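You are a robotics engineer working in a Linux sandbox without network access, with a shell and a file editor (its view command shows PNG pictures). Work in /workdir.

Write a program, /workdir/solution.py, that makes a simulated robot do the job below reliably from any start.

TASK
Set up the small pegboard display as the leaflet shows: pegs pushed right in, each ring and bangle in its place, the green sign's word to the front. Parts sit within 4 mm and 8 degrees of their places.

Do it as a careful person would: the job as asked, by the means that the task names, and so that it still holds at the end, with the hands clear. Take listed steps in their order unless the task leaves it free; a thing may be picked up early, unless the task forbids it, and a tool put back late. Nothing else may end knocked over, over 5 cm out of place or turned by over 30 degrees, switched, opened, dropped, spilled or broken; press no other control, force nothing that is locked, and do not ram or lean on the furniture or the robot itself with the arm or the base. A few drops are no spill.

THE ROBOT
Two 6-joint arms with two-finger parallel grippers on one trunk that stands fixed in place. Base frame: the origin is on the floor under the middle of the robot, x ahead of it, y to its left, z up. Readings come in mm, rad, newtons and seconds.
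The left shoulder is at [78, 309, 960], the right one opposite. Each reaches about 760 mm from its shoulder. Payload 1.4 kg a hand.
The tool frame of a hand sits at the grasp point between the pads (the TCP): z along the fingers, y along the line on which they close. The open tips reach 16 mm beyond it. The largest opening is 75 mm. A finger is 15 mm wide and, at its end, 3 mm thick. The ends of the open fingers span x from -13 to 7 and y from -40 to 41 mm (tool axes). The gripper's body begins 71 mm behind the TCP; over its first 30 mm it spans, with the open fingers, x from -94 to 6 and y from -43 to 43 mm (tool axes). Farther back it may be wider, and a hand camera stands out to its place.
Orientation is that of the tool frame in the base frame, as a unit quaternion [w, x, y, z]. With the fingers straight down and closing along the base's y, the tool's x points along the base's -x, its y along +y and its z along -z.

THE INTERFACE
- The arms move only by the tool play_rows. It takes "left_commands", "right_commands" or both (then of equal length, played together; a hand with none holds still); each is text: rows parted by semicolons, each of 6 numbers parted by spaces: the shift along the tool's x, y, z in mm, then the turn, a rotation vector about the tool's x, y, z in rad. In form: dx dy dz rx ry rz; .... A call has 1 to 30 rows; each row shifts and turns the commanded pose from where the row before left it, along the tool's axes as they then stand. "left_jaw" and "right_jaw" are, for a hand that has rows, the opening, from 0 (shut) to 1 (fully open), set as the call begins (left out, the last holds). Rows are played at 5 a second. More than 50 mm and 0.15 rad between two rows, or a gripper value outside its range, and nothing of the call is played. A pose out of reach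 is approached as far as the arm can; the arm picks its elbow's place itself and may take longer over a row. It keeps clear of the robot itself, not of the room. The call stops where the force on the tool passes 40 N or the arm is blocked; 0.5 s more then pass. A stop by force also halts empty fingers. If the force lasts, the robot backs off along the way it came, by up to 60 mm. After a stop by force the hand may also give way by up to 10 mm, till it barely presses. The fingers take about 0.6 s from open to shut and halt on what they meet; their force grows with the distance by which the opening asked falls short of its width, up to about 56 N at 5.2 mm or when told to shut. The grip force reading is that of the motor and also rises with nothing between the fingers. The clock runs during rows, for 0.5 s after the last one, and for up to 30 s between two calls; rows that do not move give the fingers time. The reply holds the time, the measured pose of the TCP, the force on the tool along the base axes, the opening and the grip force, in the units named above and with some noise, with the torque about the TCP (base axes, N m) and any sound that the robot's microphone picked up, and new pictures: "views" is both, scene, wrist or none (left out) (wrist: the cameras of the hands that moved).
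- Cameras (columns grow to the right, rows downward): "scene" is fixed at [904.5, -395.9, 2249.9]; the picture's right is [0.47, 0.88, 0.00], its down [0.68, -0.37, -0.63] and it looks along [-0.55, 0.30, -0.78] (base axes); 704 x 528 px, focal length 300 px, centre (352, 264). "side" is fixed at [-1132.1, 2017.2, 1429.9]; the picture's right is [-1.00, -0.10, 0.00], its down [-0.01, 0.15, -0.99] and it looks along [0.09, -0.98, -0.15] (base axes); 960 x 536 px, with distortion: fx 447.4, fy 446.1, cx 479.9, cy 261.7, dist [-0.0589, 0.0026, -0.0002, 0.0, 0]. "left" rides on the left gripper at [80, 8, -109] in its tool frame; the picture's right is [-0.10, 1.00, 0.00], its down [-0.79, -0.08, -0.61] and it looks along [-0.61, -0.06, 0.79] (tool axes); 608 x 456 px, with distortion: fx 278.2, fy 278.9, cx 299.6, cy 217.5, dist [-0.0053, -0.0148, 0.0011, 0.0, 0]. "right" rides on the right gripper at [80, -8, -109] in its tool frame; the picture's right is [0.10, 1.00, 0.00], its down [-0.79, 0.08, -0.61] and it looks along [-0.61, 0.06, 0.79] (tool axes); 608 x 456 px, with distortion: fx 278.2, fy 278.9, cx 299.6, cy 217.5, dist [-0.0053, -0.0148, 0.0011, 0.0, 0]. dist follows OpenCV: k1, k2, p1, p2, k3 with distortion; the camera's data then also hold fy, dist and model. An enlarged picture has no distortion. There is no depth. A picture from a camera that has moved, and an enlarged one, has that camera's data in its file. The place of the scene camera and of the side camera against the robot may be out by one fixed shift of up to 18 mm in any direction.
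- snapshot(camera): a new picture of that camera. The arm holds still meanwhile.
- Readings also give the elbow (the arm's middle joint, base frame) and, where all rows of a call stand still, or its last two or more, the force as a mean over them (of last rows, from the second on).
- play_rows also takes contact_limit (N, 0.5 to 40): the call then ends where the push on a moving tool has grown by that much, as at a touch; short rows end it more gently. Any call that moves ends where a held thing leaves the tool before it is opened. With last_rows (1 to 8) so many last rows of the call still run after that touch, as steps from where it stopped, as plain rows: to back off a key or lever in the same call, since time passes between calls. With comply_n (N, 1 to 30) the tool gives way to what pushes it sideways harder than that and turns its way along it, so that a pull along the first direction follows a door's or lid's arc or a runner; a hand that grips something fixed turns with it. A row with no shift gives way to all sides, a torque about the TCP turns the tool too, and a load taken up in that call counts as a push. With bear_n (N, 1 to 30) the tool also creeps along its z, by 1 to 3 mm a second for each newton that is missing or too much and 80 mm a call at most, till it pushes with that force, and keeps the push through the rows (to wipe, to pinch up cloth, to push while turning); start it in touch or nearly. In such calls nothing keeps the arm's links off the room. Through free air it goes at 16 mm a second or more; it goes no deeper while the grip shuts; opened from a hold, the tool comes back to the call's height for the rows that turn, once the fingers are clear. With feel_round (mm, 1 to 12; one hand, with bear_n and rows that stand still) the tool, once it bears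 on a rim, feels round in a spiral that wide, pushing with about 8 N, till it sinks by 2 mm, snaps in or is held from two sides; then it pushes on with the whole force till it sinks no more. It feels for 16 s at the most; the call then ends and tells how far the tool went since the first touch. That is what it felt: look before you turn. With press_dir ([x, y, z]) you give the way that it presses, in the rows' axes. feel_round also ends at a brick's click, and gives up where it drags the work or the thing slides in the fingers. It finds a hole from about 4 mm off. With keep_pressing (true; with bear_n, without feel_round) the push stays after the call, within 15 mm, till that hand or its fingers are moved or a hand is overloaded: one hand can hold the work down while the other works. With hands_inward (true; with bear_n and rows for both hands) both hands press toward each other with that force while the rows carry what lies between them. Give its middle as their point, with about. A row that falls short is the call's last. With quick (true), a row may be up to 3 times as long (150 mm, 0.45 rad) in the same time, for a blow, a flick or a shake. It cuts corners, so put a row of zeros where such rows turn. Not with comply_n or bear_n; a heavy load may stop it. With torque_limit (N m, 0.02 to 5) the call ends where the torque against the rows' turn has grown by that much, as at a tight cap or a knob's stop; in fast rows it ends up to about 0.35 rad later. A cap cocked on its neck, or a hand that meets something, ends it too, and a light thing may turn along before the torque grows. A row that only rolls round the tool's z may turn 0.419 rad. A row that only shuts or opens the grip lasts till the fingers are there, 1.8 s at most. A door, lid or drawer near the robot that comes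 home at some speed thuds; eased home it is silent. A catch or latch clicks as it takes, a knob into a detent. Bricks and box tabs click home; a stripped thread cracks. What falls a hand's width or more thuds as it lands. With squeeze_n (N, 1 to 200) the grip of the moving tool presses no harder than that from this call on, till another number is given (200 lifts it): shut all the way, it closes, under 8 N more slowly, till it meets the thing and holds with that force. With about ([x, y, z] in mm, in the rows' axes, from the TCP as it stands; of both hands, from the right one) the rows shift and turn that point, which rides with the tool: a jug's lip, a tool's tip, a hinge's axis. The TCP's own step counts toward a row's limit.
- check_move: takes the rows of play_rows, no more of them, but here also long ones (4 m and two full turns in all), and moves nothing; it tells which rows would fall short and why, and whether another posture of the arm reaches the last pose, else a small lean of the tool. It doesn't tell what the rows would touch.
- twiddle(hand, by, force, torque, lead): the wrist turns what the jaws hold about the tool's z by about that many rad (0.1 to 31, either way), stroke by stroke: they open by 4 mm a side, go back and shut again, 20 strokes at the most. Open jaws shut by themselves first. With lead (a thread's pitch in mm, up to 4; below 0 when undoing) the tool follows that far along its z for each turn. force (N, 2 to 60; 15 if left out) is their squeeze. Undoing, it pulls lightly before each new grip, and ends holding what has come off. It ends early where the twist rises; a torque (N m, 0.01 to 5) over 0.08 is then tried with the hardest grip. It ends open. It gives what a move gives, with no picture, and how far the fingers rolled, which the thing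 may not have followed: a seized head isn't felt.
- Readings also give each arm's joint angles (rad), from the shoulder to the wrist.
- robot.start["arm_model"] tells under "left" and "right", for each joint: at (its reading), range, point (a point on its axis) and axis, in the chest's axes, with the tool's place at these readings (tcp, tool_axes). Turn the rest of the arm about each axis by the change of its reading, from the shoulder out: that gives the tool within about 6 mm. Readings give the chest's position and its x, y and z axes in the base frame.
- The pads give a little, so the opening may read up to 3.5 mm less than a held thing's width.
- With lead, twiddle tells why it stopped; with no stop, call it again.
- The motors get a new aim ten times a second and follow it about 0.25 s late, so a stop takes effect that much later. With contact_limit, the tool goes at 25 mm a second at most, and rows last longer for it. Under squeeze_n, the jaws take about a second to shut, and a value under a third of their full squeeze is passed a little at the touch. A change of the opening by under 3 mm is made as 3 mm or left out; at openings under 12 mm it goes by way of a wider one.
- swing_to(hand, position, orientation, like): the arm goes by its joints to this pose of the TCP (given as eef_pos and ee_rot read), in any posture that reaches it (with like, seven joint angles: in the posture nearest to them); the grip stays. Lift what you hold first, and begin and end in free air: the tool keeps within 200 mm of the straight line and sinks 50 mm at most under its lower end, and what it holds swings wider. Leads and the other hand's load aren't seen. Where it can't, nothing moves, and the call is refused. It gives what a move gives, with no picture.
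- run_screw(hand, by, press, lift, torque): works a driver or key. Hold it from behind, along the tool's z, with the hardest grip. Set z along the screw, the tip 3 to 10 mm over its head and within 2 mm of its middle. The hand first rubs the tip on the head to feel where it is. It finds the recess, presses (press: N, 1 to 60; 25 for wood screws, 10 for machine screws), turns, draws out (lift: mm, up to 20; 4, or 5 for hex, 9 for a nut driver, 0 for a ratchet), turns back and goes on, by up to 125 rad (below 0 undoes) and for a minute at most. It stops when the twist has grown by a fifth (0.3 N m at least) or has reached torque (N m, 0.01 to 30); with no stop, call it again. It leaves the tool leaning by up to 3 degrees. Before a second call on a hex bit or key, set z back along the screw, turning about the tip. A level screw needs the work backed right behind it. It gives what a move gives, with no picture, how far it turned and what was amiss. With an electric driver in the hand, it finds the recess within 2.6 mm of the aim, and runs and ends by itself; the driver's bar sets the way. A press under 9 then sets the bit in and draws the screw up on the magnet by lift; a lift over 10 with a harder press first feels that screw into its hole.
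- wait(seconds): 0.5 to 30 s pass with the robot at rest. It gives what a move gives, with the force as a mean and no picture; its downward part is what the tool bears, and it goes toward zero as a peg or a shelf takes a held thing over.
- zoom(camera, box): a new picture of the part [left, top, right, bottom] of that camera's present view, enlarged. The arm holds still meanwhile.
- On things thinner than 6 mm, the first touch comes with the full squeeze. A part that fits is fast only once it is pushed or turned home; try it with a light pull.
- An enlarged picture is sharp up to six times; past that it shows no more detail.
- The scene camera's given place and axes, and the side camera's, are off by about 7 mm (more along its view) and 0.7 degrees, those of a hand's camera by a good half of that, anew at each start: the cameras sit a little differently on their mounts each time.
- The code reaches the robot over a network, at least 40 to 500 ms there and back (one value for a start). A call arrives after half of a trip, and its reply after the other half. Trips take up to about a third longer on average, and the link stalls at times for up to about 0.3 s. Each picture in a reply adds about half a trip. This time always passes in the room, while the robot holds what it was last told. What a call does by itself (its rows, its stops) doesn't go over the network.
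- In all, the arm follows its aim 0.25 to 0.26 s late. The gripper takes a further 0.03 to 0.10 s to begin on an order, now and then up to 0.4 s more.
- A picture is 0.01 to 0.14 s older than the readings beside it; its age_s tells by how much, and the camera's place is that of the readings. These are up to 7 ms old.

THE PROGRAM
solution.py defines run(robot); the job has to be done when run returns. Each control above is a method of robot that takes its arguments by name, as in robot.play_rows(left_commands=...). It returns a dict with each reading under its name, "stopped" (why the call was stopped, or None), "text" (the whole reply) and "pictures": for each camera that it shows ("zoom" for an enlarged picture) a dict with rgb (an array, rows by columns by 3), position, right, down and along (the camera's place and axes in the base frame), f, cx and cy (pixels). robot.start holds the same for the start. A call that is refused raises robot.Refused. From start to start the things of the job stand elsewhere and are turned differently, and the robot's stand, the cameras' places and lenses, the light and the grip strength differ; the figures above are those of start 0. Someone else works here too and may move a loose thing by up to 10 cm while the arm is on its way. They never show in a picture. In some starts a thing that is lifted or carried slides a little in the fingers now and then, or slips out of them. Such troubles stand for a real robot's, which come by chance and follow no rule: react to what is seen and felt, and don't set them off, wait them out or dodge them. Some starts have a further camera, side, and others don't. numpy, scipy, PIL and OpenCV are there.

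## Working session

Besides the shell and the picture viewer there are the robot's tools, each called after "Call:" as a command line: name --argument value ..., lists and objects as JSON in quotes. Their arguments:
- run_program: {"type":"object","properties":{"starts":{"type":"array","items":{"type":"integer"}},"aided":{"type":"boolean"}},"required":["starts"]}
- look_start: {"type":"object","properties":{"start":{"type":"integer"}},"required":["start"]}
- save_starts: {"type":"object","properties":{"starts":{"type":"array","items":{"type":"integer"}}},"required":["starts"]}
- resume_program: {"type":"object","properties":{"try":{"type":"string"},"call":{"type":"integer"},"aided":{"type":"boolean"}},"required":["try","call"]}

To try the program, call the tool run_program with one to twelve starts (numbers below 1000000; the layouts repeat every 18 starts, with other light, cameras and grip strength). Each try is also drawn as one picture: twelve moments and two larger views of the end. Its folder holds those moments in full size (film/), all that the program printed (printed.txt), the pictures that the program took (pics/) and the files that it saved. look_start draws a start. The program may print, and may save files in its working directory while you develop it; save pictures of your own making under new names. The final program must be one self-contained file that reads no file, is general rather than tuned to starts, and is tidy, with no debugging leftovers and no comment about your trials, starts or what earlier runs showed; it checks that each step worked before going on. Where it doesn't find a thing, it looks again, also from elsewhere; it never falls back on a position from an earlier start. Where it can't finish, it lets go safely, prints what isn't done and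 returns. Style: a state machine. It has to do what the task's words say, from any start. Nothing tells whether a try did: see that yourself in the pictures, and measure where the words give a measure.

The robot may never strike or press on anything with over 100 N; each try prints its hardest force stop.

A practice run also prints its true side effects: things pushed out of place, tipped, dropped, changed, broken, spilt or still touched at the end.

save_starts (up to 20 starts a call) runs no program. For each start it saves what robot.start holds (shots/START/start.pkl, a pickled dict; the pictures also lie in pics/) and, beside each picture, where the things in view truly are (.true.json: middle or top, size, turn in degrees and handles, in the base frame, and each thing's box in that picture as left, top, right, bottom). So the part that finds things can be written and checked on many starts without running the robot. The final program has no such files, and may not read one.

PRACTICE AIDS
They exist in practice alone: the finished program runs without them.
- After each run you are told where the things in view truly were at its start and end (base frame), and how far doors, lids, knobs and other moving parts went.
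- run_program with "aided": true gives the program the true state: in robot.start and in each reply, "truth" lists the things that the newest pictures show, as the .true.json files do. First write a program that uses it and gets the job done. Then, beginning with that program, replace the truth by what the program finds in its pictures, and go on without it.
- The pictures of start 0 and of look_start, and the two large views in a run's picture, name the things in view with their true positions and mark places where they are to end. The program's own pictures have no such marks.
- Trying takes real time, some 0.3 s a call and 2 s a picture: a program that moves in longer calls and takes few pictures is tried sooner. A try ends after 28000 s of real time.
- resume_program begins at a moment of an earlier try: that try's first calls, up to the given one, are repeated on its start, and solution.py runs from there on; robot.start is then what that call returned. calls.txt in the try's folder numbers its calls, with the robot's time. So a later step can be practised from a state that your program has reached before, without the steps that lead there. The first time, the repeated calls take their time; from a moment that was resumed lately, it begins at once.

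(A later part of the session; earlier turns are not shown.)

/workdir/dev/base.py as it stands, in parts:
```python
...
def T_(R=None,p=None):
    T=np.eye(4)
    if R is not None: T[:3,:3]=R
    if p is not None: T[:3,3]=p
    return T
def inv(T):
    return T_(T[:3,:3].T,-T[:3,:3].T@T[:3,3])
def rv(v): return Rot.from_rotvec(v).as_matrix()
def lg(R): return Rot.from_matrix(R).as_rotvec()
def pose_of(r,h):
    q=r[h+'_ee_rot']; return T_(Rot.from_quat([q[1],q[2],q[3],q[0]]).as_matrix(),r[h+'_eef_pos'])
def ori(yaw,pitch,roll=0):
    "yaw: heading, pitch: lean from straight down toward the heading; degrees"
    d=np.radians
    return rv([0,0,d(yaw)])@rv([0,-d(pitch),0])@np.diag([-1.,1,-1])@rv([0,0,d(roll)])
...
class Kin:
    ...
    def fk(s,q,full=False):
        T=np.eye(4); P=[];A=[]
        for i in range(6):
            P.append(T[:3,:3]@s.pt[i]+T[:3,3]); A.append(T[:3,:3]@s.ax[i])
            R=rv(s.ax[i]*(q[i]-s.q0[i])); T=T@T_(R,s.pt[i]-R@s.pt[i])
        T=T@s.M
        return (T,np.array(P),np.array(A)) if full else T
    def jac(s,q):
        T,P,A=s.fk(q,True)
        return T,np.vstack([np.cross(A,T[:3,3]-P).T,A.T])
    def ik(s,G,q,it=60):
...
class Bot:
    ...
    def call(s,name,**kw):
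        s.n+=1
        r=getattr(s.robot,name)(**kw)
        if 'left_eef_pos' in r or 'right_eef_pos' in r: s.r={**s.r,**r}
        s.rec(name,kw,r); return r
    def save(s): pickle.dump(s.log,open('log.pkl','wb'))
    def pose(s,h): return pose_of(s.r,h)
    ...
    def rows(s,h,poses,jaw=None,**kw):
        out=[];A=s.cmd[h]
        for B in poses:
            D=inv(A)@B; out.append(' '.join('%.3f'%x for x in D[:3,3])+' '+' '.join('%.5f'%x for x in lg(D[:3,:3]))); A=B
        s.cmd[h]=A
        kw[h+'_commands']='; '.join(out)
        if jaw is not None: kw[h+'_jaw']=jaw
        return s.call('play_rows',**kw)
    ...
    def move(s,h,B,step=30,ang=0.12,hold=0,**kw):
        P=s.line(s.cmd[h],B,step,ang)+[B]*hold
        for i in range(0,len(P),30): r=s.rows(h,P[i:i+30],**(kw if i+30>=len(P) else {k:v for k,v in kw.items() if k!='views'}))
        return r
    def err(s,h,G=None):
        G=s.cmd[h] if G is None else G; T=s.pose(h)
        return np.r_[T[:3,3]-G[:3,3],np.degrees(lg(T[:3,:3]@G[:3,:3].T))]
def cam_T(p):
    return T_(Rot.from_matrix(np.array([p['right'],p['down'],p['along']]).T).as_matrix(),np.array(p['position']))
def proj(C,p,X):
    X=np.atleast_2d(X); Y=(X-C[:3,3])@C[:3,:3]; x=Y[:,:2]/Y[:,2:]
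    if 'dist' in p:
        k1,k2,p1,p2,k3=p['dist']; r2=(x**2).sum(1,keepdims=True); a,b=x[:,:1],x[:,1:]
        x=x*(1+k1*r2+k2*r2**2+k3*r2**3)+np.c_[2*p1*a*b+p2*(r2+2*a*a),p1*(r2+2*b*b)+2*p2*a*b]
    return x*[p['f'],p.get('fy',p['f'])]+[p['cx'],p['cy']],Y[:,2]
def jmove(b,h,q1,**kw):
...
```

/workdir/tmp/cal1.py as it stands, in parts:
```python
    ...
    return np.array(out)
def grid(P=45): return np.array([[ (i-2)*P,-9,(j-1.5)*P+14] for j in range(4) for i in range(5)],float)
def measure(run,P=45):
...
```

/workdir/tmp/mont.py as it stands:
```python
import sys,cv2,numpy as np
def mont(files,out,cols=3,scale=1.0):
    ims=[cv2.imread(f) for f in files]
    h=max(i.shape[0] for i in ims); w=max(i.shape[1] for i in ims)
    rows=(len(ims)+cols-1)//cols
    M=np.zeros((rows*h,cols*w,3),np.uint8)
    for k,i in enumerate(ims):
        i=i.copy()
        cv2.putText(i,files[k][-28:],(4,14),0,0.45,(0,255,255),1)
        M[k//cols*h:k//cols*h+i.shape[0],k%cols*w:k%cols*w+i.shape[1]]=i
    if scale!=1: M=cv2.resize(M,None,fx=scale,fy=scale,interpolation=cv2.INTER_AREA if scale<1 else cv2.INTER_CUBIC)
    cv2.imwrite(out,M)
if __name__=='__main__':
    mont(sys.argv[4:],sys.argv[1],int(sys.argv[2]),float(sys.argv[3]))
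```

View /workdir/tmp/m.png

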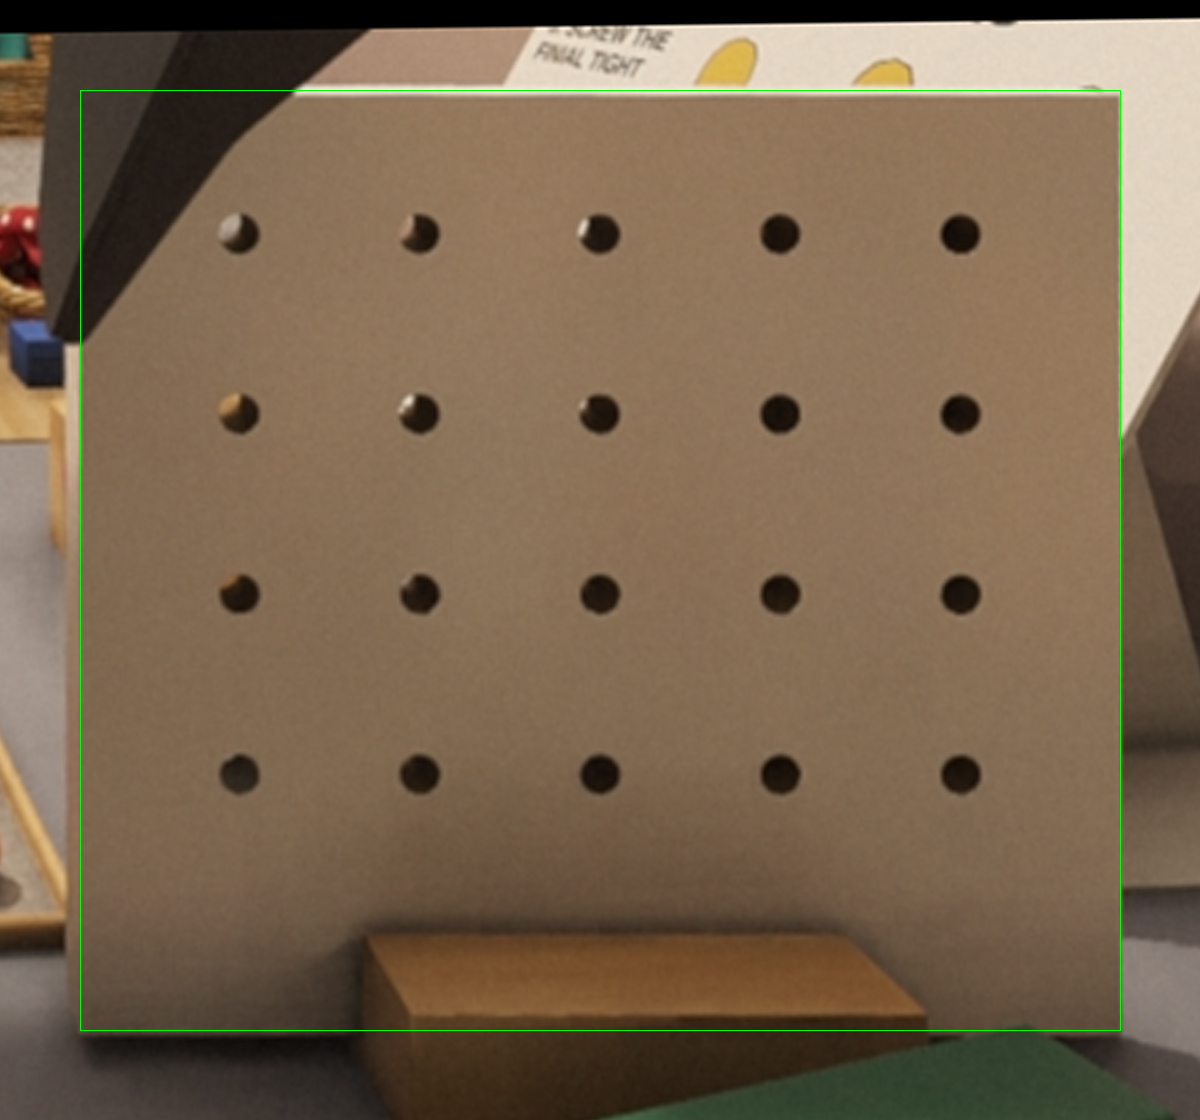

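```bash
cd /workdir; sed -i 's/(j-1.5)\*P+14/(j-1.5)*P+15/' tmp/cal1.py; python3 tmp/cal1.py runs/006_start0 >/dev/null; python3 tmp/cal1.py runs/006_start18 | cut -c1-200; cat > tmp/cal2.py <<'E'
import sys; sys.path.insert(0,'/workdir/dev')
from base import *
from scipy.optimize import least_squares
run=sys.argv[1]
st,B,out=pickle.load(open(run+'/meas.pkl','rb')); out=[o for o in out if o['n']!=92]
h='right'; K=Kin(st,h)
L=pickle.load(open(run+'/log.pkl','rb'))
def tau(q):
    T,P,A=K.fk(q,True)
    ms=[(1.2,(P[1]+P[2])/2,1),(1.0,(P[2]+P[3])/2,2),(0.45,(P[3]+P[4])/2,3),(0.4,P[5],4),(0.6,(T@[-35,0,-90,1])[:3],5)]
    t=np.zeros(6)
    for m,c,l in ms:
        for i in range(l+1): t[i]+=np.cross(c-P[i],[0,0,-9.81*m])@A[i]/1000
    return t
for o in out:
    o['tau']=tau(o['q']); qc,_=K.ik(L[o['n']-1]['cmd'][h],o['q']); o['dir']=np.clip((qc-o['q'])/0.005,-1,1); o['Tq']=K.fk(o['q']); o['Jc']=K.jac(o['q'])[1]
def model(x,o,mode):
    dq=x[:6].copy()
    if 'g' in mode: dq+=x[18:24]*o['tau']
    if 'b' in mode: dq+=x[24:30]*o['dir']
    D=K.fk(o['q']+dq)@inv(o['Tq'])
    return D@o['C']@T_(rv(x[9:12]),x[6:9])
for mode in('','g','gb'):
    def f(x):
        Bd=B@T_(rv(x[15:18]),x[12:15])@inv(B); r=[]
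        for o in out: r.append((proj(model(x,o,mode),o['p'],o['G']@Bd[:3,:3].T+Bd[:3,3])[0]-o['uv']).ravel())
        return np.concatenate(r+[x[12:15]/0.5,x[15:18]/0.005,x[18:]*10])
    s=least_squares(f,np.zeros(30),x_scale='jac'); x=s.x
    print(mode,'rms px',np.sqrt(np.mean(s.fun**2)),'off deg',np.degrees(x[:6]),'cam',x[6:9],np.degrees(x[9:12]),'board',x[12:15],np.degrees(x[15:18]),'k mrad/Nm',x[18:24]*1000,'back mrad',x[24:30]*1000)
    Bd=B@T_(rv(x[15:18]),x[12:15])@inv(B)
    E=[]
    for o in out:
        Cm=model(x,o,mode); Ct=Bd@o['Ct']; E.append(np.r_[Ct[:3,3]-Cm[:3,3],np.degrees(lg(Ct[:3,:3]@Cm[:3,:3].T))])
    print(np.std(E,0))
for o,e in zip(out,E): print(o['n'],e,o['tau'])
E
python3 tmp/cal2.py runs/006_start0;  python3 tmp/cal2.py runs/006_start18
```

```text
3 20 0.09 [ 0.4   0.07  1.39  1.15  0.92 -0.66] cam [ -0.12 -20.98  -5.83] tcp [ -1.18 -20.94  -7.18] rot base [ 0.45  5.03 -0.21] tool [-3.18  0.92  3.81]
5 20 0.20 [ 0.53  0.24  1.48  0.83  0.93 -0.78] cam [  3.15 -22.74  -5.65] tcp [  2.03 -22.88  -6.98] rot base [-0.48  5.17 -0.16] tool [-3.34  0.88  3.88]
7 20 0.09 [ 0.52  0.17  1.13  1.04  1.33 -1.15] cam [  5.95 -17.35 -11.9 ] tcp [  0.02 -17.28 -14.07] rot base [-0.27  5.04  0.92] tool [-4.69 -0.32  2.05]
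9 20 0.11 [ 0.6   0.22  1.09  1.07  1.33 -0.97] cam [  6.08 -21.51  -9.2 ] tcp [  1.58 -21.88 -12.44] rot base [-0.74  4.86  0.48] tool [-4.39  0.74  2.14]
11 20 0.10 [ 0.6   0.22  1.09  1.07  1.33 -0.97] cam [  6.63 -22.12  -9.42] tcp [  1.92 -22.41 -12.53] rot base [-0.69  4.86  0.58] tool [-4.43  0.66  2.11]
13 19 0.09 [ 0.65 -0.2   1.88  0.5   1.69 -2.04] cam [ 18.67 -12.03 -10.73] tcp [  7.39 -13.41 -13.95] rot base [-1.05  4.98  1.54] tool [-3.05 -4.34  0.36]
15 20 0.09 [ 0.49 -0.1   1.8   0.45  1.41 -2.05] cam [ 17.35 -12.83 -12.89] tcp [  6.54 -13.48 -14.29] rot base [-0.5   5.14  1.49] tool [-2.97 -4.19  1.59]
17 20 0.07 [ 0.49 -0.1   1.77  0.45  1.4  -2.05] cam [ 17.11 -13.24 -12.79] tcp [  6.59 -13.94 -14.36] rot base [-0.55  5.09  1.46] tool [-2.98 -4.1   1.64]
21 19 0.11 [ 0.65 -0.3   2.29  0.15  1.8  -1.12] cam [ 10.15 -17.75  -6.85] tcp [  3.71 -17.23 -14.13] rot base [-1.27  4.48  1.44] tool [-4.86 -0.02 -0.33]
31 19 0.30 [ 0.68  0.62  0.95  1.05  1.29 -1.62] cam [ 14.38 -20.26  -9.46] tcp [  7.62 -21.8   -7.43] rot base [-1.29  5.31 -0.29] tool [-4.25 -2.12  2.72]
33 18 0.14 [ 0.11  0.28  1.34  0.86  1.01 -2.05] cam [ 11.61 -10.26  -7.05] tcp [ 4.02 -9.04 -3.23] rot base [1.14 5.24 0.59] tool [-2.73 -3.37  3.21]
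 rms px 2.0526437036222633 off deg [ -1.7    1.15   0.03   4.03  -2.46 -20.72] cam [41.51  9.96  3.78] [ -0.07 -12.91  16.97] board [-6.25 -6.75 -5.55] [-0.2   1.05 -1.31] k mrad/Nm [0. 0. 0. 0. 0. 0.] back mrad [0. 0. 0. 0. 0. 0.]
[3.56 2.37 2.53 0.28 0.22 0.36]
g rms px 1.7584539394807281 off deg [ -1.85  -0.5    0.91   3.87  -2.62 -11.23] cam [20.5   5.1   1.71] [ 0.1  -6.85  9.49] board [-8.04 -8.85 -4.56] [-0.36  0.92 -1.18] k mrad/Nm [  0.     1.43  -0.83   9.32  19.51 -27.42] back mrad [0. 0. 0. 0. 0. 0.]
[2.94 1.71 2.66 0.27 0.13 0.3 ]
gb rms px 0.976589799867452 off deg [-1.65  0.07 -0.33  4.15 -2.41 -2.52] cam [2.67 2.23 1.24] [ 0.03 -1.71  2.64] board [-5.72 -6.21 -0.12] [-0.08  0.8  -1.07] k mrad/Nm [-0.    0.85  0.25 10.09  5.78 26.99] back mrad [-3.51 -0.79  0.05  0.1  -1.42 -1.06]
[3.16 1.62 2.54 0.22 0.12 0.32]
3 [ 0.05  1.28  1.45 -0.1   0.09  0.01] [ 0.    5.69  5.26  0.75  0.28 -0.  ]
5 [-1.27  0.68  0.91 -0.12 -0.02 -0.15] [0.   7.52 5.6  0.78 0.27 0.  ]
7 [ 0.26  2.22 -0.47  0.01 -0.11  0.14] [0.   6.67 5.31 1.11 0.07 0.03]
9 [ 1.27 -0.65  0.37 -0.06 -0.   -0.04] [0.   8.31 5.28 0.85 0.12 0.  ]
11 [ 0.5   0.56  0.46 -0.08  0.02  0.05] [0.   8.95 5.31 0.94 0.11 0.  ]
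13 [-0.52  1.97  1.57 -0.26 -0.09 -0.13] [0.   9.88 5.97 1.15 0.13 0.  ]
15 [ 0.66  3.03  3.72 -0.41  0.07 -0.04] [ 0.   10.11  5.97  1.16  0.18  0.01]
17 [-4.2   2.3  -1.38  0.15  0.02 -0.44] [ 0.    9.52  5.32  0.76  0.39 -0.03]
19 [-0.84  1.1   0.41 -0.02  0.07 -0.1 ] [ 0.    5.52  5.44  0.68  0.42 -0.01]
21 [-1.33  0.94 -0.29  0.11  0.09 -0.09] [ 0.    2.6   5.12  0.52  0.48 -0.01]
23 [-7.54  5.17  3.6  -0.42  0.03 -0.86] [0.   2.94 5.45 0.87 0.35 0.03]
25 [-9.96  6.37  4.46 -0.4   0.05 -0.9 ] [0.   3.24 5.3  0.83 0.36 0.03]
27 [-3.22  2.75  4.18 -0.37  0.14 -0.43] [0.   5.23 5.09 0.87 0.35 0.02]
29 [-8.48  4.38  1.61 -0.23 -0.12 -0.88] [0.   4.81 4.91 0.87 0.34 0.02]
31 [-3.73  3.95 -1.7  -0.01 -0.13 -0.35] [0.   4.73 6.16 1.34 0.09 0.04]
33 [-2.02  1.06 -3.33  0.22 -0.19 -0.27] [0.   4.69 5.9  1.28 0.14 0.05]
35 [ 0.88  1.26 -0.75 -0.01 -0.13  0.07] [0.   5.82 6.15 1.33 0.09 0.05]
37 [-1.4   0.79 -2.17  0.18 -0.2  -0.24] [0.   5.79 6.02 1.34 0.08 0.05]
39 [-3.65  1.58 -3.07  0.29 -0.15 -0.44] [0.   6.   4.88 1.38 0.07 0.05]
41 [-4.23  2.32 -3.15  0.28 -0.2  -0.41] [0.   5.24 4.71 1.32 0.11 0.05]
43 [-0.71  1.12 -2.28  0.17 -0.18 -0.04] [0.   3.99 5.82 1.37 0.05 0.05]
45 [-2.84  3.32 -3.69  0.22 -0.16 -0.21] [0.   3.87 5.91 1.42 0.03 0.05]
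47 [-2.66  2.68 -1.4   0.05 -0.12 -0.28] [0.   4.16 5.96 1.41 0.04 0.04]
49 [-0.51  1.48 -0.31 -0.04 -0.05 -0.  ] [ 0.    5.72  5.95  1.3  -0.03  0.03]
51 [ 0.58 -0.15 -0.6  -0.02 -0.01  0.06] [ 0.    6.17  5.91  1.25  0.06 -0.  ]
54 [ 0.82  0.86  1.31 -0.14  0.15  0.14] [ 0.    7.93  6.15  1.34  0.09 -0.05]
56 [ 0.93 -0.5   1.58 -0.15  0.13  0.  ] [ 0.    7.93  4.73  1.29 -0.   -0.05]
58 [ 0.49 -0.41  1.55 -0.12  0.11  0.09] [ 0.    8.39  3.91  1.46  0.   -0.05]
60 [ 1.23 -0.85  1.07 -0.16  0.25  0.24] [ 0.    9.12  4.62  1.48 -0.   -0.05]
64 [ 1.09  0.45 -2.02 -0.03 -0.17  0.17] [ 0.    8.25  5.16  1.44 -0.01  0.05]
66 [ 0.18 -0.07 -1.48  0.14 -0.04 -0.01] [0.   5.84 4.59 1.41 0.01 0.05]
68 [-1.88  1.52 -4.52  0.32 -0.13 -0.1 ] [ 0.    6.22  4.94  1.22 -0.09  0.05]
70 [-8.68  4.6   0.06 -0.04 -0.12 -0.9 ] [0.   5.51 3.17 1.29 0.1  0.05]
72 [-5.23  2.83 -7.84  0.53 -0.1  -0.5 ] [0.   3.48 5.25 1.2  0.03 0.05]
74 [-5.62  0.92 -5.6   0.43 -0.19 -0.62] [0.   6.82 5.66 1.16 0.2  0.05]
76 [ 0.39  0.37 -0.55  0.15  0.12  0.08] [0.   6.79 4.56 0.38 0.47 0.03]
78 [-5.84  3.61  1.54 -0.16 -0.1  -0.47] [ 0.    4.24  4.5  -0.06  0.46  0.  ]
80 [-6.83  3.83  2.88 -0.14  0.21 -0.66] [0.   4.06 4.74 0.07 0.49 0.01]
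82 [-5.11  2.07 -1.46  0.08 -0.06 -0.58] [0.   9.37 5.79 1.02 0.3  0.05]
84 [ 2.52  1.46 -1.25  0.05  0.06  0.19] [0.   9.49 6.   1.18 0.09 0.05]
86 [-6.19  1.07 -1.56  0.19  0.07 -0.69] [0.   8.17 5.16 0.42 0.33 0.01]
88 [-3.9   1.23 -0.05  0.11  0.16 -0.38] [ 0.   10.27  5.16  0.35  0.46 -0.  ]
 rms px 1.377495756320889 off deg [ -1.95   1.07  -0.73   4.58  -2.72 -11.44] cam [ 20.56  -3.9  -13.64] [-1.02 -7.04  9.37] board [-2.06 -2.15  1.93] [ 0.03  0.85 -0.63] k mrad/Nm [0. 0. 0. 0. 0. 0.] back mrad [0. 0. 0. 0. 0. 0.]
[1.74 3.37 5.29 0.52 0.13 0.21]
g rms px 1.1423680794380242 off deg [ -2.65  -3.38   4.17   3.24  -3.32 -36.02] cam [73.53 -2.42 13.69] [ -1.49 -22.11  28.57] board [-1.21 -1.22  0.29] [ 0.48  0.38 -0.51] k mrad/Nm [   0.      1.7    -5.04   18.23   60.08 -169.74] back mrad [0. 0. 0. 0. 0. 0.]
[4.41 4.11 7.03 0.64 0.4  0.4 ]
gb rms px 0.61646530705427 off deg [-2.26  0.78 -1.68  6.83 -2.91 -3.53] cam [ -3.1  -14.01  -6.12] [-1.31 -1.51  2.68] board [-0.8  -0.86  0.36] [-0.27  0.84 -0.15] k mrad/Nm [-0.   -0.04 -1.79 -1.84 34.66  2.39] back mrad [-1.88 -0.35  1.49  0.38 -2.35 -3.62]
[2.72 4.63 7.   0.72 0.26 0.27]
3 [ 6.91  2.78 10.53 -0.91  0.48  0.46] [ 0.    5.78  5.27  0.75  0.28 -0.  ]
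5 [ 1.71  1.65 11.17 -1.22  0.27  0.15] [0.   7.52 5.61 0.8  0.27 0.  ]
7 [-0.43  7.79  1.79 -0.56 -0.04 -0.17] [0.   6.66 5.31 1.11 0.06 0.03]
9 [-0.34  6.84  4.04 -0.53  0.27 -0.39] [0.   7.03 5.29 1.06 0.07 0.03]
11 [ 0.15  6.22  3.8  -0.47  0.28 -0.29] [0.   7.03 5.29 1.06 0.07 0.03]
13 [-0.54 -4.73 -9.23  0.87 -0.34  0.14] [ 0.    4.45  6.05  1.28 -0.07  0.04]
15 [ 0.02 -3.8  -9.08  0.91 -0.1   0.03] [0.   5.28 6.09 1.3  0.03 0.04]
17 [ 0.01 -4.19 -9.2   0.94 -0.11 -0.02] [0.   5.28 6.09 1.32 0.03 0.04]
21 [-4.45  4.08 -2.74  0.14 -0.14 -0.53] [ 0.    3.64  6.02  1.26 -0.1   0.04]
31 [-2.51  1.41  2.9  -0.49 -0.3  -0.19] [ 0.   10.12  5.49  0.81  0.1   0.03]
33 [ 2.1   8.35  2.01 -0.45  0.3   0.01] [0.   7.91 5.69 0.95 0.22 0.04]
```

```bash
cd /workdir; cat >> dev/base.py <<'E'
OFF={'left':np.radians([0,0,0,0,0,0.]),'right':np.radians([-1.7,0,0,4.1,-2.4,0])}
BAND=np.array([5,14,11,12,10,6.])/1000
def resync(b,h,r):
    if r['stopped'] or 'out of reach' in r['text']:
        print('  !!',r['stopped'],[l for l in r['text'].split('\n') if 'reach' in l]); b.cmd[h]=b.pose(h); return True
    return False
def qfine(b,h):
    return b.kin[h].ik(b.pose(h),b.q(h))[0]
def go(b,h,G,joint=False,**kw):
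    if joint:
        q,e=b.kin[h].ik(G,b.q(h),200)
        if e>1: print('  ik fail',e)
        r=jmove(b,h,q,**kw)
    else: r=b.move(h,G,**kw)
    resync(b,h,r); return r
def settle(b,h,G,tol=0.5,n=8,verbose=True):
    K=b.kin[h]; qg,_=K.ik(G,b.q(h)); band=BAND.copy()*0.8
    for k in range(n):
        q=qfine(b,h); e=b.err(h,G)
        qc,_=K.ik(b.cmd[h],q)
        if verbose: print('   ',k,e,(qg-q)*1000,(qc-q)*1000)
        if np.linalg.norm(e[:3])<tol and np.linalg.norm(e[3:])<0.5: return k
        d=qg-q; lead=qc-q; s=np.sign(d); act=np.abs(d)>0.0007
        new=np.where(act,qg+s*np.maximum(band,lead*s),q+lead*0.5)
        P=K.fk(new); r=b.rows(h,[P,P]); resync(b,h,r)
    return n
E
cat > solution.py <<'E'
import sys; sys.path.insert(0,'/workdir/dev')
from base import *
def run(robot):
    b=Bot(robot)
    go(b,'left',T_(ori(0,0),[300,400,1100]))
    go(b,'right',T_(ori(0,0),[380,-230,1050]))
    go(b,'left',T_(ori(-90,60),[400,150,1130]),joint=True)
    def shot(tag):
        r=b.call('snapshot',camera='left'); p=r['pictures']['left']; C=cam_T(p); T=b.pose('right')
        uv,z=proj(C,p,(T@[-20,0,-90,1])[:3]); u,v=uv[0]; s=170*p['f']/z[0]
        b.call('zoom',camera='left',box=[int(max(0,u-s*1.33)),int(max(0,v-s)),int(min(608,u+s*1.33)),int(min(456,v+s))]); print(tag,b.n)
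    for yaw,jaw in((0,1),(0,0),(-90,0),(-90,1),(-90,.3),(90,1),(90,0)):
        go(b,'right',T_(ori(yaw,0),[380,-230,1050]),jaw=jaw,hold=4); shot((yaw,jaw))
    for yaw,jaw in((90,0),(90,1)):
        go(b,'right',T_(ori(yaw,90),[380,-130,1120]),jaw=jaw,hold=4,joint=False); shot((yaw,jaw))
    go(b,'left',T_(ori(0,0),[300,400,1100]),joint=True)
    rng=np.random.default_rng(0)
    G=T_(ori(15,45),[480,-150,900]); go(b,'right',G,joint=True)
    for i in range(8):
        print('settle',settle(b,'right',G,0.4))
        G=G.copy(); G[:3,3]+=rng.normal(size=3)*(2 if i%2 else 20)
        if i%2==0: go(b,'right',G)
    b.save()
E
```

```text
(no output)
```

Call:
run_program --starts '[0]' --aided true

```text
start 0: the program crashed; ended at 42 s after 34 calls; force stops 0; side effects: none; picture: runs/007_start0/film.png
truly, at the start (base frame, mm): display foot middle [670.0, -21.0, 757.0], turned -86.0 degrees; small pegboard middle [653.0, 291.0, 865.0], turned -4.0 degrees; display peg middle [397.0, 30.0, 759.0], turned -82.0 degrees; display peg middle [403.0, -7.0, 759.0], turned -82.0 degrees; display peg middle [408.0, -43.0, 759.0], turned -82.0 degrees; display peg middle [413.0, -79.0, 759.0], turned -82.0 degrees; display peg middle [418.0, -114.0, 759.0], turned -82.0 degrees; display peg middle [423.0, -150.0, 759.0], turned -82.0 degrees; ring shelf middle [494.0, 96.0, 748.0], turned -1.0 degrees; ring cone middle [677.0, -271.0, 764.0], turned 8.0 degrees; wide band ring middle [546.0, -162.0, 744.0], turned -110.0 degrees; ring cone middle [530.0, -71.0, 764.0], turned 106.0 degrees; wide band ring middle [608.0, -239.0, 744.0], turned -110.0 degrees; resin bangle middle [495.0, -332.0, 748.0], turned -93.0 degrees; resin bangle middle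 [410.0, -230.0, 748.0], turned -90.0 degrees; resin bangle middle [391.0, -342.0, 748.0], turned -113.0 degrees
truly, at the end (base frame, mm): display foot middle [670.0, -21.0, 757.0], turned -86.0 degrees; small pegboard middle [653.0, 291.0, 865.0], turned -4.0 degrees; display peg middle [397.0, 30.0, 759.0], turned -82.0 degrees; display peg middle [403.0, -7.0, 759.0], turned -82.0 degrees; display peg middle [408.0, -43.0, 759.0], turned -82.0 degrees; display peg middle [413.0, -79.0, 759.0], turned -82.0 degrees; display peg middle [418.0, -114.0, 759.0], turned -82.0 degrees; display peg middle [423.0, -150.0, 759.0], turned -82.0 degrees; ring shelf middle [494.0, 96.0, 748.0], turned -1.0 degrees; ring cone middle [677.0, -271.0, 764.0], turned 8.0 degrees; ring cone middle [530.0, -71.0, 764.0], turned 106.0 degrees; resin bangle middle [495.0, -332.0, 748.0], turned -93.0 degrees; resin bangle middle [410.0, -230.0, 748.0], turned -90.0 degrees; resin bangle middle [391.0, -342.0, 748.0], turned -113.0 degrees; resin bangle middle [503.0, -236.0, 748.0], turned -87.0 degrees; header sign middle [652.0, 193.0, 762.0], turned 12.0 degrees
rm can: row 9 (row 9: joint 4 at its end (1 is at the shoulder); short by 18.0 mm and 0.0 rad)']
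  ik fail 37.632434737002555
  !! None ['right hand out of reach, approached as far as the arm can: row 1 (row 1: joint 4 at its end (1 is at the shoulder); short by 21.0 mm and 0.017 rad)']
(0, 1) 6
  !! None ['right hand out of reach, approached as far as the arm can: row 1 (row 1: joint 4 at its end (1 is at the shoulder); short by 19.0 mm and 0.017 rad)']
(0, 0) 9
  !! None ['right hand out of reach, approached as far as the arm can: row 2 (row 2: joint 4 at its end (1 is at the shoulder); short by 4.0 mm and 0.052 rad)']
(-90, 0) 12
  !! None ['right hand out of reach, approached as far as the arm can: row 2 (row 2: joint 4 at its end (1 is at the shoulder); short by 4.0 mm and 0.052 rad)']
(-90, 1) 15
  !! None ['right hand out of reach, approached as far as the arm can: row 2 (row 2: joint 4 at its end (1 is at the shoulder); short by 5.0 mm and 0.105 rad)']
(-90, 0.3) 18
  !! None ['right hand out of reach, approached as far as the arm can: row 2 (row 2: joint 4 at its end (1 is at the shoulder); short by 3.0 mm and 0.052 rad)']
(90, 1) 21
  !! None ['right hand out of reach, approached as far as the arm can: row 2 (row 2: joint 4 at its end (1 is at the shoulder); short by 3.0 mm and 0.052 rad)']
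(90, 0) 24
(90, 0) 27
(90, 1) 30
  ik fail 133.9635927369281
    0 [-86.4   22.6  190.8   30.65 -25.77  61.31] [ 313.03  349.95   -7.12  -46.71 1382.28  515.71] [ 313.03  349.95   -7.11  -46.72 1382.28  515.71]
Traceback (most recent call last):
  File "solution.py", line 20, in run
    print('settle',settle(b,'right',G,0.4))
                   ~~~~~~^^^^^^^^^^^^^^^^^
  File "/workdir/dev/base.py", line 124, in settle
    P=K.fk(new); r=b.rows(h,[P,P]); resync(b,h,r)
                   ~~~~~~^^^^^^^^^
  File "/workdir/dev/base.py", line 71, in rows
    return s.call('play_rows',**kw)
           ~~~~~~^^^^^^^^^^^^^^^^^^
  File "/workdir/dev/base.py", line 58, in call
    r=getattr(s.robot,name)(**kw)
Refused: row 1 steps farther than a row can; nothing moved
```

```bash
cd /workdir; python3 tmp/mont.py tmp/m.png 3 1.0 $(ls runs/007_start0/pics/*zoom.png)
```

```text
(no output)
```

View /workdir/tmp/m.png

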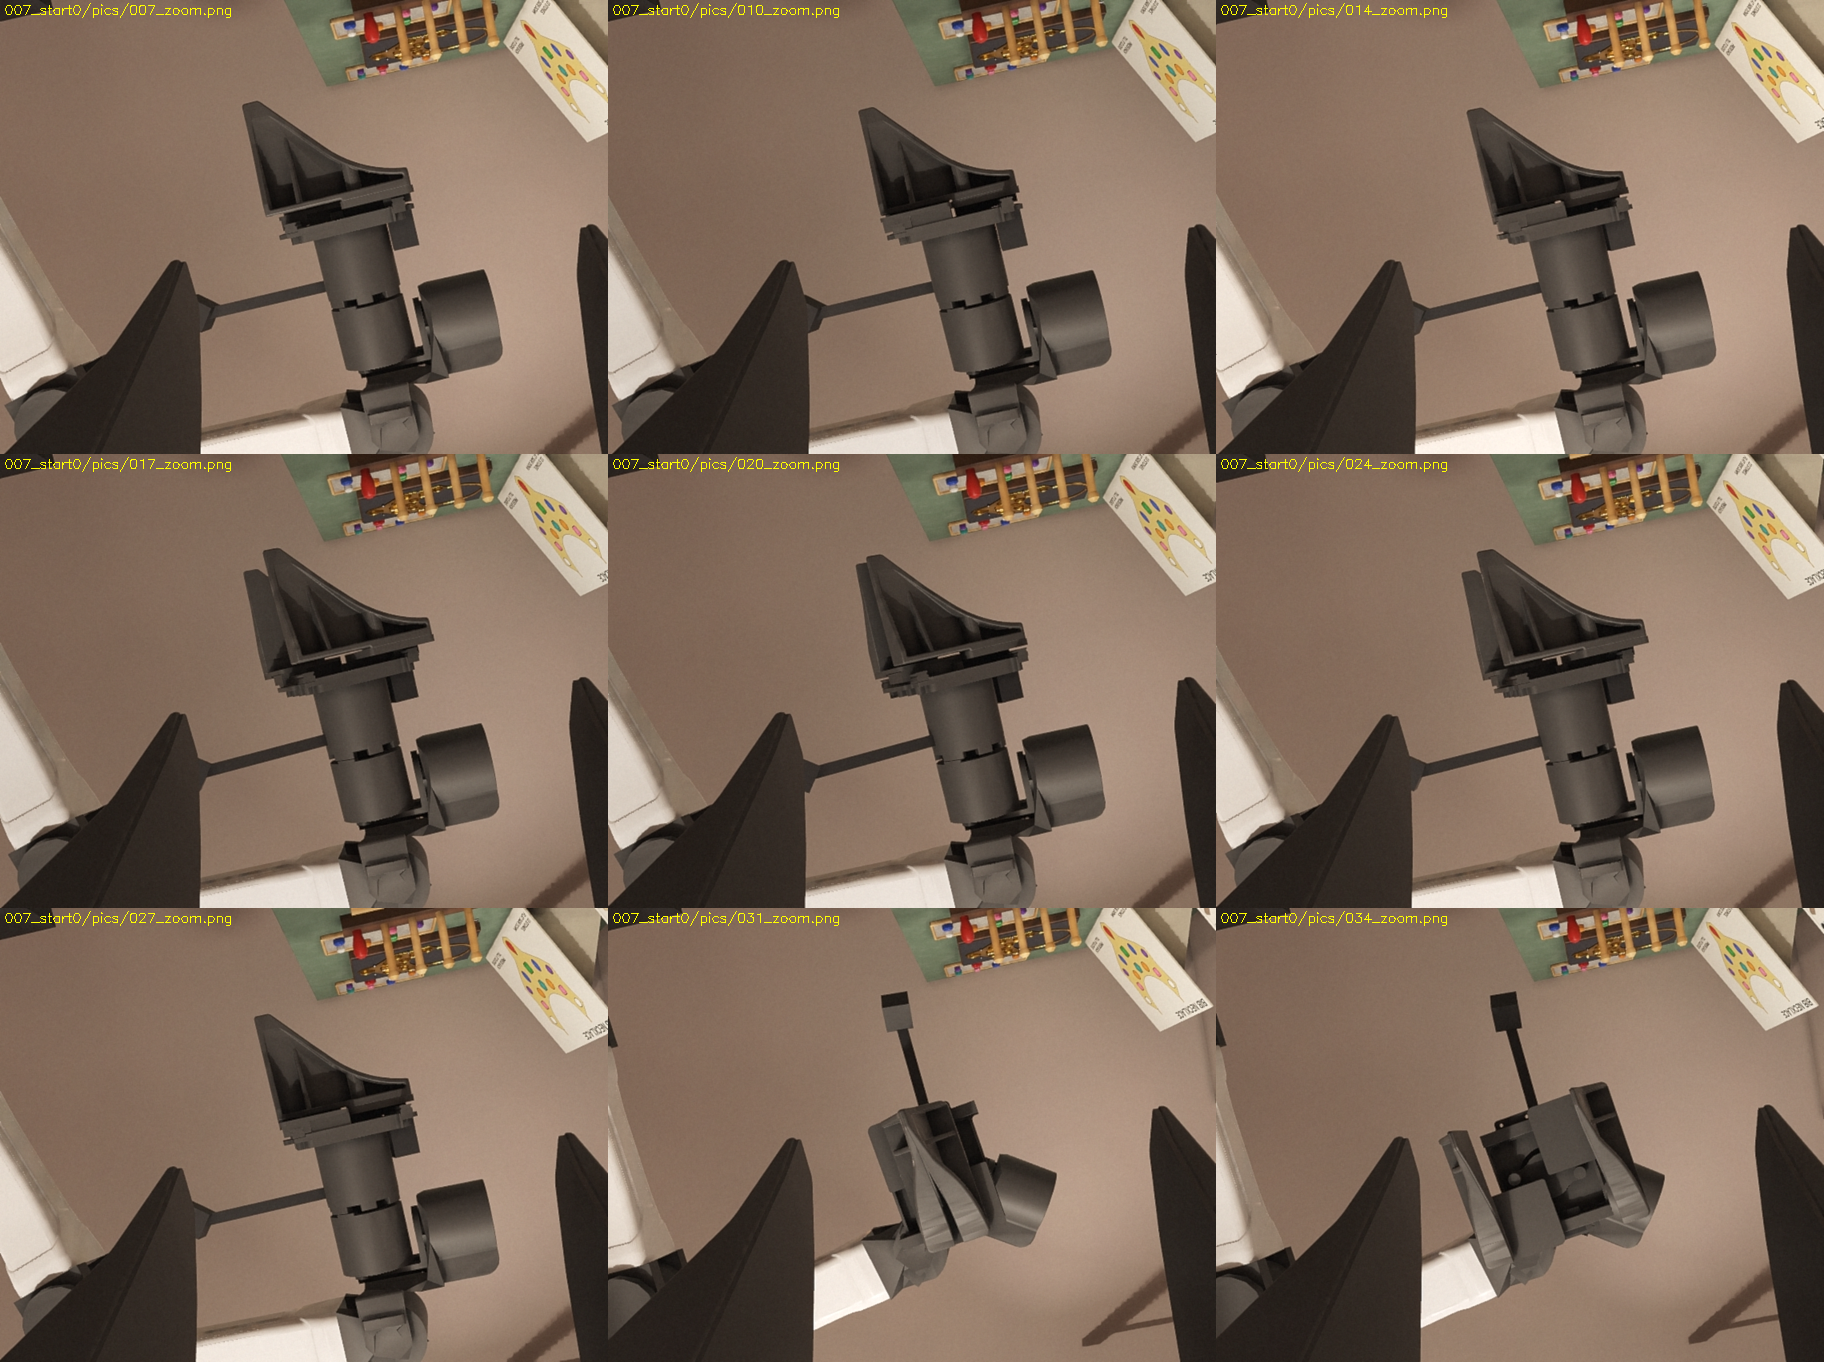

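```bash
cd /workdir; cat >> dev/base.py <<'E'
def ikm(K,G,q0):
    best=None
    for s in [q0,[0,.3,1.8,0,1.57,0],[.6,.3,1.8,.5,1.2,1],[.6,.3,1.8,.5,1.2,-1],[-.6,.3,1.8,.5,1.9,1],[-.6,.3,1.8,.5,1.9,-1]]:
        q,e=K.ik(G,s,100)
        if e<0.5: return q,e
        if best is None or e<best[1]: best=(q,e)
    return best
def goj(b,h,G,**kw):
    q,e=ikm(b.kin[h],G,b.q(h))
    if e>1: print('  ik fail',e,q)
    r=jmove(b,h,q,**kw); resync(b,h,r); return r
def look_box(b,h,X,P,half):
    p=b.robot.start['pictures'][h]; K=b.kin[h]; q=b.q(h)
    C=K.fk(q+OFF[h])@inv(K.fk(q))@b.pose(h)@X
    uv,z=proj(C,p,P); u,v=uv[0]; s=half*p['f']/z[0]
    u=np.clip(u,s*1.33,608-s*1.33); v=np.clip(v,s,456-s)
    return [int(max(0,u-s*1.33)),int(max(0,v-s)),int(min(608,u+s*1.33)),int(min(456,v+s))]
E
cat > solution.py <<'E'
import sys; sys.path.insert(0,'/workdir/dev')
from base import *
def run(robot):
    b=Bot(robot)
    X={h:inv(pose_of(robot.start,h))@cam_T(robot.start['pictures'][h]) for h in ('left','right')}
    goj(b,'right',T_(ori(0,90),[560,-200,1050]))
    goj(b,'left',T_(ori(-90,66),[470,90,1110]))
    for roll,jaw in((0,1),(0,0),(-90,0),(-90,1),(-90,.3),(90,1),(90,0)):
        A=T_(ori(0,90,roll),[560,-200,1050]); A[:3,3]+=A[:3,0]*44
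        goj(b,'right',A,jaw=jaw); b.move('right',A,hold=3)
        b.call('zoom',camera='left',box=look_box(b,'left',X['left'],np.array([470,-200,1050]),140))
    goj(b,'left',T_(ori(0,20),[300,400,950]))
    rng=np.random.default_rng(0)
    G=T_(ori(15,45),[480,-150,900]); goj(b,'right',G)
    for i in range(8):
        print('settle',settle(b,'right',G,0.4))
        G=G.copy(); G[:3,3]+=rng.normal(size=3)*(2 if i%2 else 20)
        if i%2==0: go(b,'right',G)
    b.save()
E
```

```text
(no output)
```

Call:
run_program --starts '[0]'

```text
start 0: the program ran to its end; ended at 158 s after 98 calls; force stops 0; side effects: none; picture: runs/008_start0/film.png
truly, at the start (base frame, mm): display foot middle [670.0, -21.0, 757.0], turned -86.0 degrees; small pegboard middle [653.0, 291.0, 865.0], turned -4.0 degrees; display peg middle [397.0, 30.0, 759.0], turned -82.0 degrees; display peg middle [403.0, -7.0, 759.0], turned -82.0 degrees; display peg middle [408.0, -43.0, 759.0], turned -82.0 degrees; display peg middle [413.0, -79.0, 759.0], turned -82.0 degrees; display peg middle [418.0, -114.0, 759.0], turned -82.0 degrees; display peg middle [423.0, -150.0, 759.0], turned -82.0 degrees; ring shelf middle [494.0, 96.0, 748.0], turned -1.0 degrees; ring cone middle [677.0, -271.0, 764.0], turned 8.0 degrees; wide band ring middle [546.0, -162.0, 744.0], turned -110.0 degrees; ring cone middle [530.0, -71.0, 764.0], turned 106.0 degrees; wide band ring middle [608.0, -239.0, 744.0], turned -110.0 degrees; resin bangle middle [495.0, -332.0, 748.0], turned -93.0 degrees; resin bangle middle [410.0, -230.0, 748.0], turned -90.0 degrees; resin bangle middle [391.0, -342.0, 748.0], turned -113.0 degrees
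truly, at the end (base frame, mm): display foot middle [670.0, -21.0, 757.0], turned -86.0 degrees; small pegboard middle [653.0, 291.0, 865.0], turned -4.0 degrees; display peg middle [397.0, 30.0, 759.0], turned -82.0 degrees; display peg middle [403.0, -7.0, 759.0], turned -82.0 degrees; display peg middle [408.0, -43.0, 759.0], turned -82.0 degrees; display peg middle [413.0, -79.0, 759.0], turned -82.0 degrees; display peg middle [418.0, -114.0, 759.0], turned -82.0 degrees; display peg middle [423.0, -150.0, 759.0], turned -82.0 degrees; ring shelf middle [494.0, 96.0, 748.0], turned -1.0 degrees; ring cone middle [677.0, -271.0, 764.0], turned 8.0 degrees; wide band ring middle [546.0, -162.0, 744.0], turned -110.0 degrees; ring cone middle [530.0, -71.0, 764.0], turned 106.0 degrees; wide band ring middle [608.0, -239.0, 744.0], turned -110.0 degrees; resin bangle middle [495.0, -332.0, 748.0], turned -93.0 degrees; resin bangle middle [410.0, -230.0, 748.0], turned -90.0 degrees; resin bangle middle [391.0, -342.0, 748.0], turned -113.0 degrees
5] [-3.89 -0.11  1.24  1.41 -8.21 -3.46] [  0.11  11.09  11.94 -18.99  -0.21   1.34]
    5 [-3.97 -1.31 -3.12 -0.39  0.87  0.06] [ -0.93   0.62  -5.03 -12.22  -0.01   0.26] [-4.91  6.12  7.02 -2.58 -8.03 -4.47]
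    6 [-0.27  0.59  1.18 -0.26  0.27 -0.04] [ -3.11   0.15   9.15 -15.5   -4.42  -1.07] [ -8.03   2.59   0.35 -25.1   -8.43  -3.56]
    7 [ 2.13  0.29  2.98  0.09 -0.42 -0.07] [ 0.69  2.11  6.41 -1.18 -1.47  0.78] [ -7.33   3.26  15.21 -26.29  -9.9   -4.02]
settle 8
    0 [ 1.99  1.88  1.11  0.12 -0.3  -0.17] [-3.54 -4.24  7.16  2.29 -4.74 -4.39] [ -6.74  11.36  13.49 -19.39 -13.87   1.28]
    1 [-3.81 -1.52 -2.59 -0.19  1.01  0.16] [  2.06   1.6   -2.92 -16.06   6.14   0.72] [-4.64 -9.6  10.6  -6.5  -7.68 -4.08]
    2 [-2.71  0.08 -1.79 -0.25  0.53 -0.15] [-4.17  0.25 -2.13 -8.8  -5.   -4.61] [ -0.17  11.31 -10.85 -18.34   2.99   0.22]
    3 [0.09 0.38 0.61 0.07 0.2  0.08] [ 0.53 -0.33  5.34 -7.85  3.15 -0.34] [ -3.47   5.08  -5.51 -26.19  -4.85  -5.14]
    4 [ 2.69  0.58  2.31  0.   -0.58 -0.1 ] [-0.61 -0.7   5.54  4.55 -4.53  1.14] [ -2.86   2.02  14.39 -21.5    3.49  -1.08]
    5 [-4.01 -0.22 -1.59 -0.45  0.87 -0.08] [ -4.93   2.58   0.12 -20.07  -5.28  -3.82] [ -5.7   -8.67  14.53 -10.45 -13.22   0.98]
    6 [-2.41 -0.92 -1.69 -0.23  0.53  0.1 ] [ 0.1   1.16 -3.03 -8.09  1.28  1.43] [ -5.61  12.21   4.28 -18.57 -11.92  -3.38]
    7 [-0.11 -0.42  0.31 -0.11 -0.18 -0.26] [-1.48  2.06 -2.74  2.61 -6.46 -2.11] [ -4.46  14.19 -11.41 -16.01   1.49   2.63]
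settle 8
    0 [-1.44 -0.57  5.78  0.26 -0.33  0.4 ] [ 2.   20.73 -5.4  -7.47  7.44  5.27] [ 2.   20.73 -5.4  -7.47  7.44  5.27]
    1 [-3.04  0.13 -3.62 -0.38  0.51  0.17] [-4.24 -3.09 -6.13 -1.63 -2.44  0.48] [ -0.26  17.62 -14.77 -11.4    5.51   5.76]
    2 [ 1.76  1.73  3.08  0.09 -0.31  0.19] [-1.78  1.14  9.33 -4.72  0.44  1.8 ] [ -5.78 -10.06  -5.44 -16.12  -7.56   4.19]
    3 [ 0.46  0.93  0.28  0.33 -0.28 -0.08] [-0.86  0.38 -3.3   9.24  0.56 -3.74] [-6.64 11.58  5.5  -6.87 -3.67  1.06]
    4 [-2.74 -1.07 -2.02 -0.33  0.77 -0.05] [ -0.54  -0.23   0.26 -14.9   -0.4   -1.52] [-7.22  5.11 -8.46 -5.32 -2.76 -6.37]
    5 [-2.14  0.03 -1.02 -0.29  0.52 -0.04] [ -3.14   0.12   1.76 -12.65  -3.19  -2.39] [ -6.21   2.91  -2.73 -22.25  -4.17  -8.76]
    6 [0.16 0.73 0.68 0.04 0.05 0.2 ] [-0.39  0.03  3.54 -3.83  2.87  1.43] [ -6.61   1.36  12.34 -26.08  -5.12  -7.34]
    7 [ 0.96  0.83  1.28  0.07 -0.42 -0.32] [-3.12  0.89  0.25  5.28 -7.63 -4.74] [ -6.02   1.41  12.65 -20.7    0.39   0.06]
settle 8
```

```bash
cd /workdir; head -20 runs/008_start0/printed.txt | cut -c1-200; python3 tmp/mont.py tmp/m.png 3 1.0 $(ls runs/008_start0/pics/*zoom.png)
```

```text
    0 [-0.9  -1.7  -0.4  -0.41  0.19 -0.87] [ -2.36   1.02   0.24  -7.58 -16.2   -8.56] [ -2.35   1.     0.24  -7.58 -16.19  -8.57]
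    1 [-0.9  -0.3  -0.2  -0.12  0.03  0.  ] [-0.84  2.27 -3.15 -0.37 -1.81  0.71] [ -4.85  13.35  -3.05 -10.14 -18.    -7.87]
    2 [ 0.9   1.2   2.    0.22 -0.18  0.14] [-0.59  1.14  4.81 -1.68  3.09 -0.57] [ -5.47  14.39  -3.85  -6.42 -14.9    4.26]
    3 [ 1.7   0.1   1.8  -0.07 -0.18 -0.37] [-1.02 -1.68  8.58 -4.78 -6.79 -3.71] [ -3.16  12.72  17.39 -14.38   1.21  -1.01]
    4 [ 1.3   0.3   1.9  -0.09 -0.22  0.01] [-0.64  0.07  6.27 -3.18 -2.37  1.61] [ -4.57 -11.2   23.73 -17.54 -10.3   -3.18]
    5 [-2.4  -0.4  -2.3  -0.11  0.29 -0.1 ] [-1.77  1.55 -8.92  1.73 -2.53 -2.55] [ -3.4   -4.21  14.82 -15.71 -12.79   2.23]
    6 [-1.2   0.3   0.   -0.17  0.49  0.27] [ -0.7   -0.56   6.22 -14.65   3.06   2.54] [-4.71 10.59 -2.47 -5.12 -9.74 -2.26]
    7 [ 1.2   0.7   1.7  -0.07 -0.18 -0.37] [-3.07 -0.98  7.28 -4.28 -8.24 -5.16] [ -4.73   4.87  16.08 -13.88  -0.24  -0.36]
settle 8
    0 [-3.51  0.04 -8.41 -0.57  1.   -0.14] [ -5.41 -11.99  -9.82   1.74  -7.78  -3.3 ] [ -5.41 -11.99  -9.82   1.74  -7.78  -3.3 ]
    1 [-0.61 -0.06  1.49 -0.2   0.28  0.11] [ -0.66   1.65   7.74 -14.99  -0.3    1.98] [ -6.07 -10.34  -2.08  -5.4   -8.3   -2.82]
    2 [-1.41  0.54  0.29 -0.21  0.38  0.11] [ -2.8    0.79   4.74 -13.05  -1.44   0.24] [ -5.17  11.99  13.54 -22.65  -5.29   5.04]
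    3 [-0.51  0.74 -0.31 -0.11 -0.08 -0.  ] [-3.36  0.56 -2.46  2.44 -3.99 -0.81] [ -8.53  12.54  11.08 -20.21 -11.99   1.47]
    4 [-2.21 -0.66 -1.41 -0.19  0.54 -0.  ] [-0.37  1.   -1.45 -9.48 -0.19 -0.36] [ -8.94   6.63 -10.12   0.   -12.18  -5.23]
    5 [-0.31  0.84  0.79 -0.12  0.03  0.  ] [-3.23  0.63  3.33 -5.24 -3.54 -0.95] [ -7.39  11.75  -6.66 -14.92  -9.43  -3.31]
    6 [ 0.69  0.44  1.19  0.01 -0.21  0.05] [-0.71  0.83  1.95  0.83 -0.62  0.84] [ -8.08   5.9   10.9  -14.08 -10.04  -3.93]
    7 [-3.71 -0.96 -2.01 -0.31  0.99 -0.14] [ -1.29   1.18   0.62 -20.14  -1.99  -3.29] [ -9.37  12.38  11.52 -10.54  -6.39   1.51]
settle 8
    0 [-0.82  0.81 -0.93 -0.1   0.18 -0.11] [-3.57 -1.6   0.14 -2.36 -4.21 -3.54] [ -9.96  12.56   6.16 -15.43 -10.13  -6.21]
    1 [-0.12  0.91  0.67 -0.08  0.03 -0.1 ] [-3.36 -0.26  3.85 -4.81 -4.38 -2.88] [-13.32 -11.46   6.79 -20.25 -14.51  -9.09]
```

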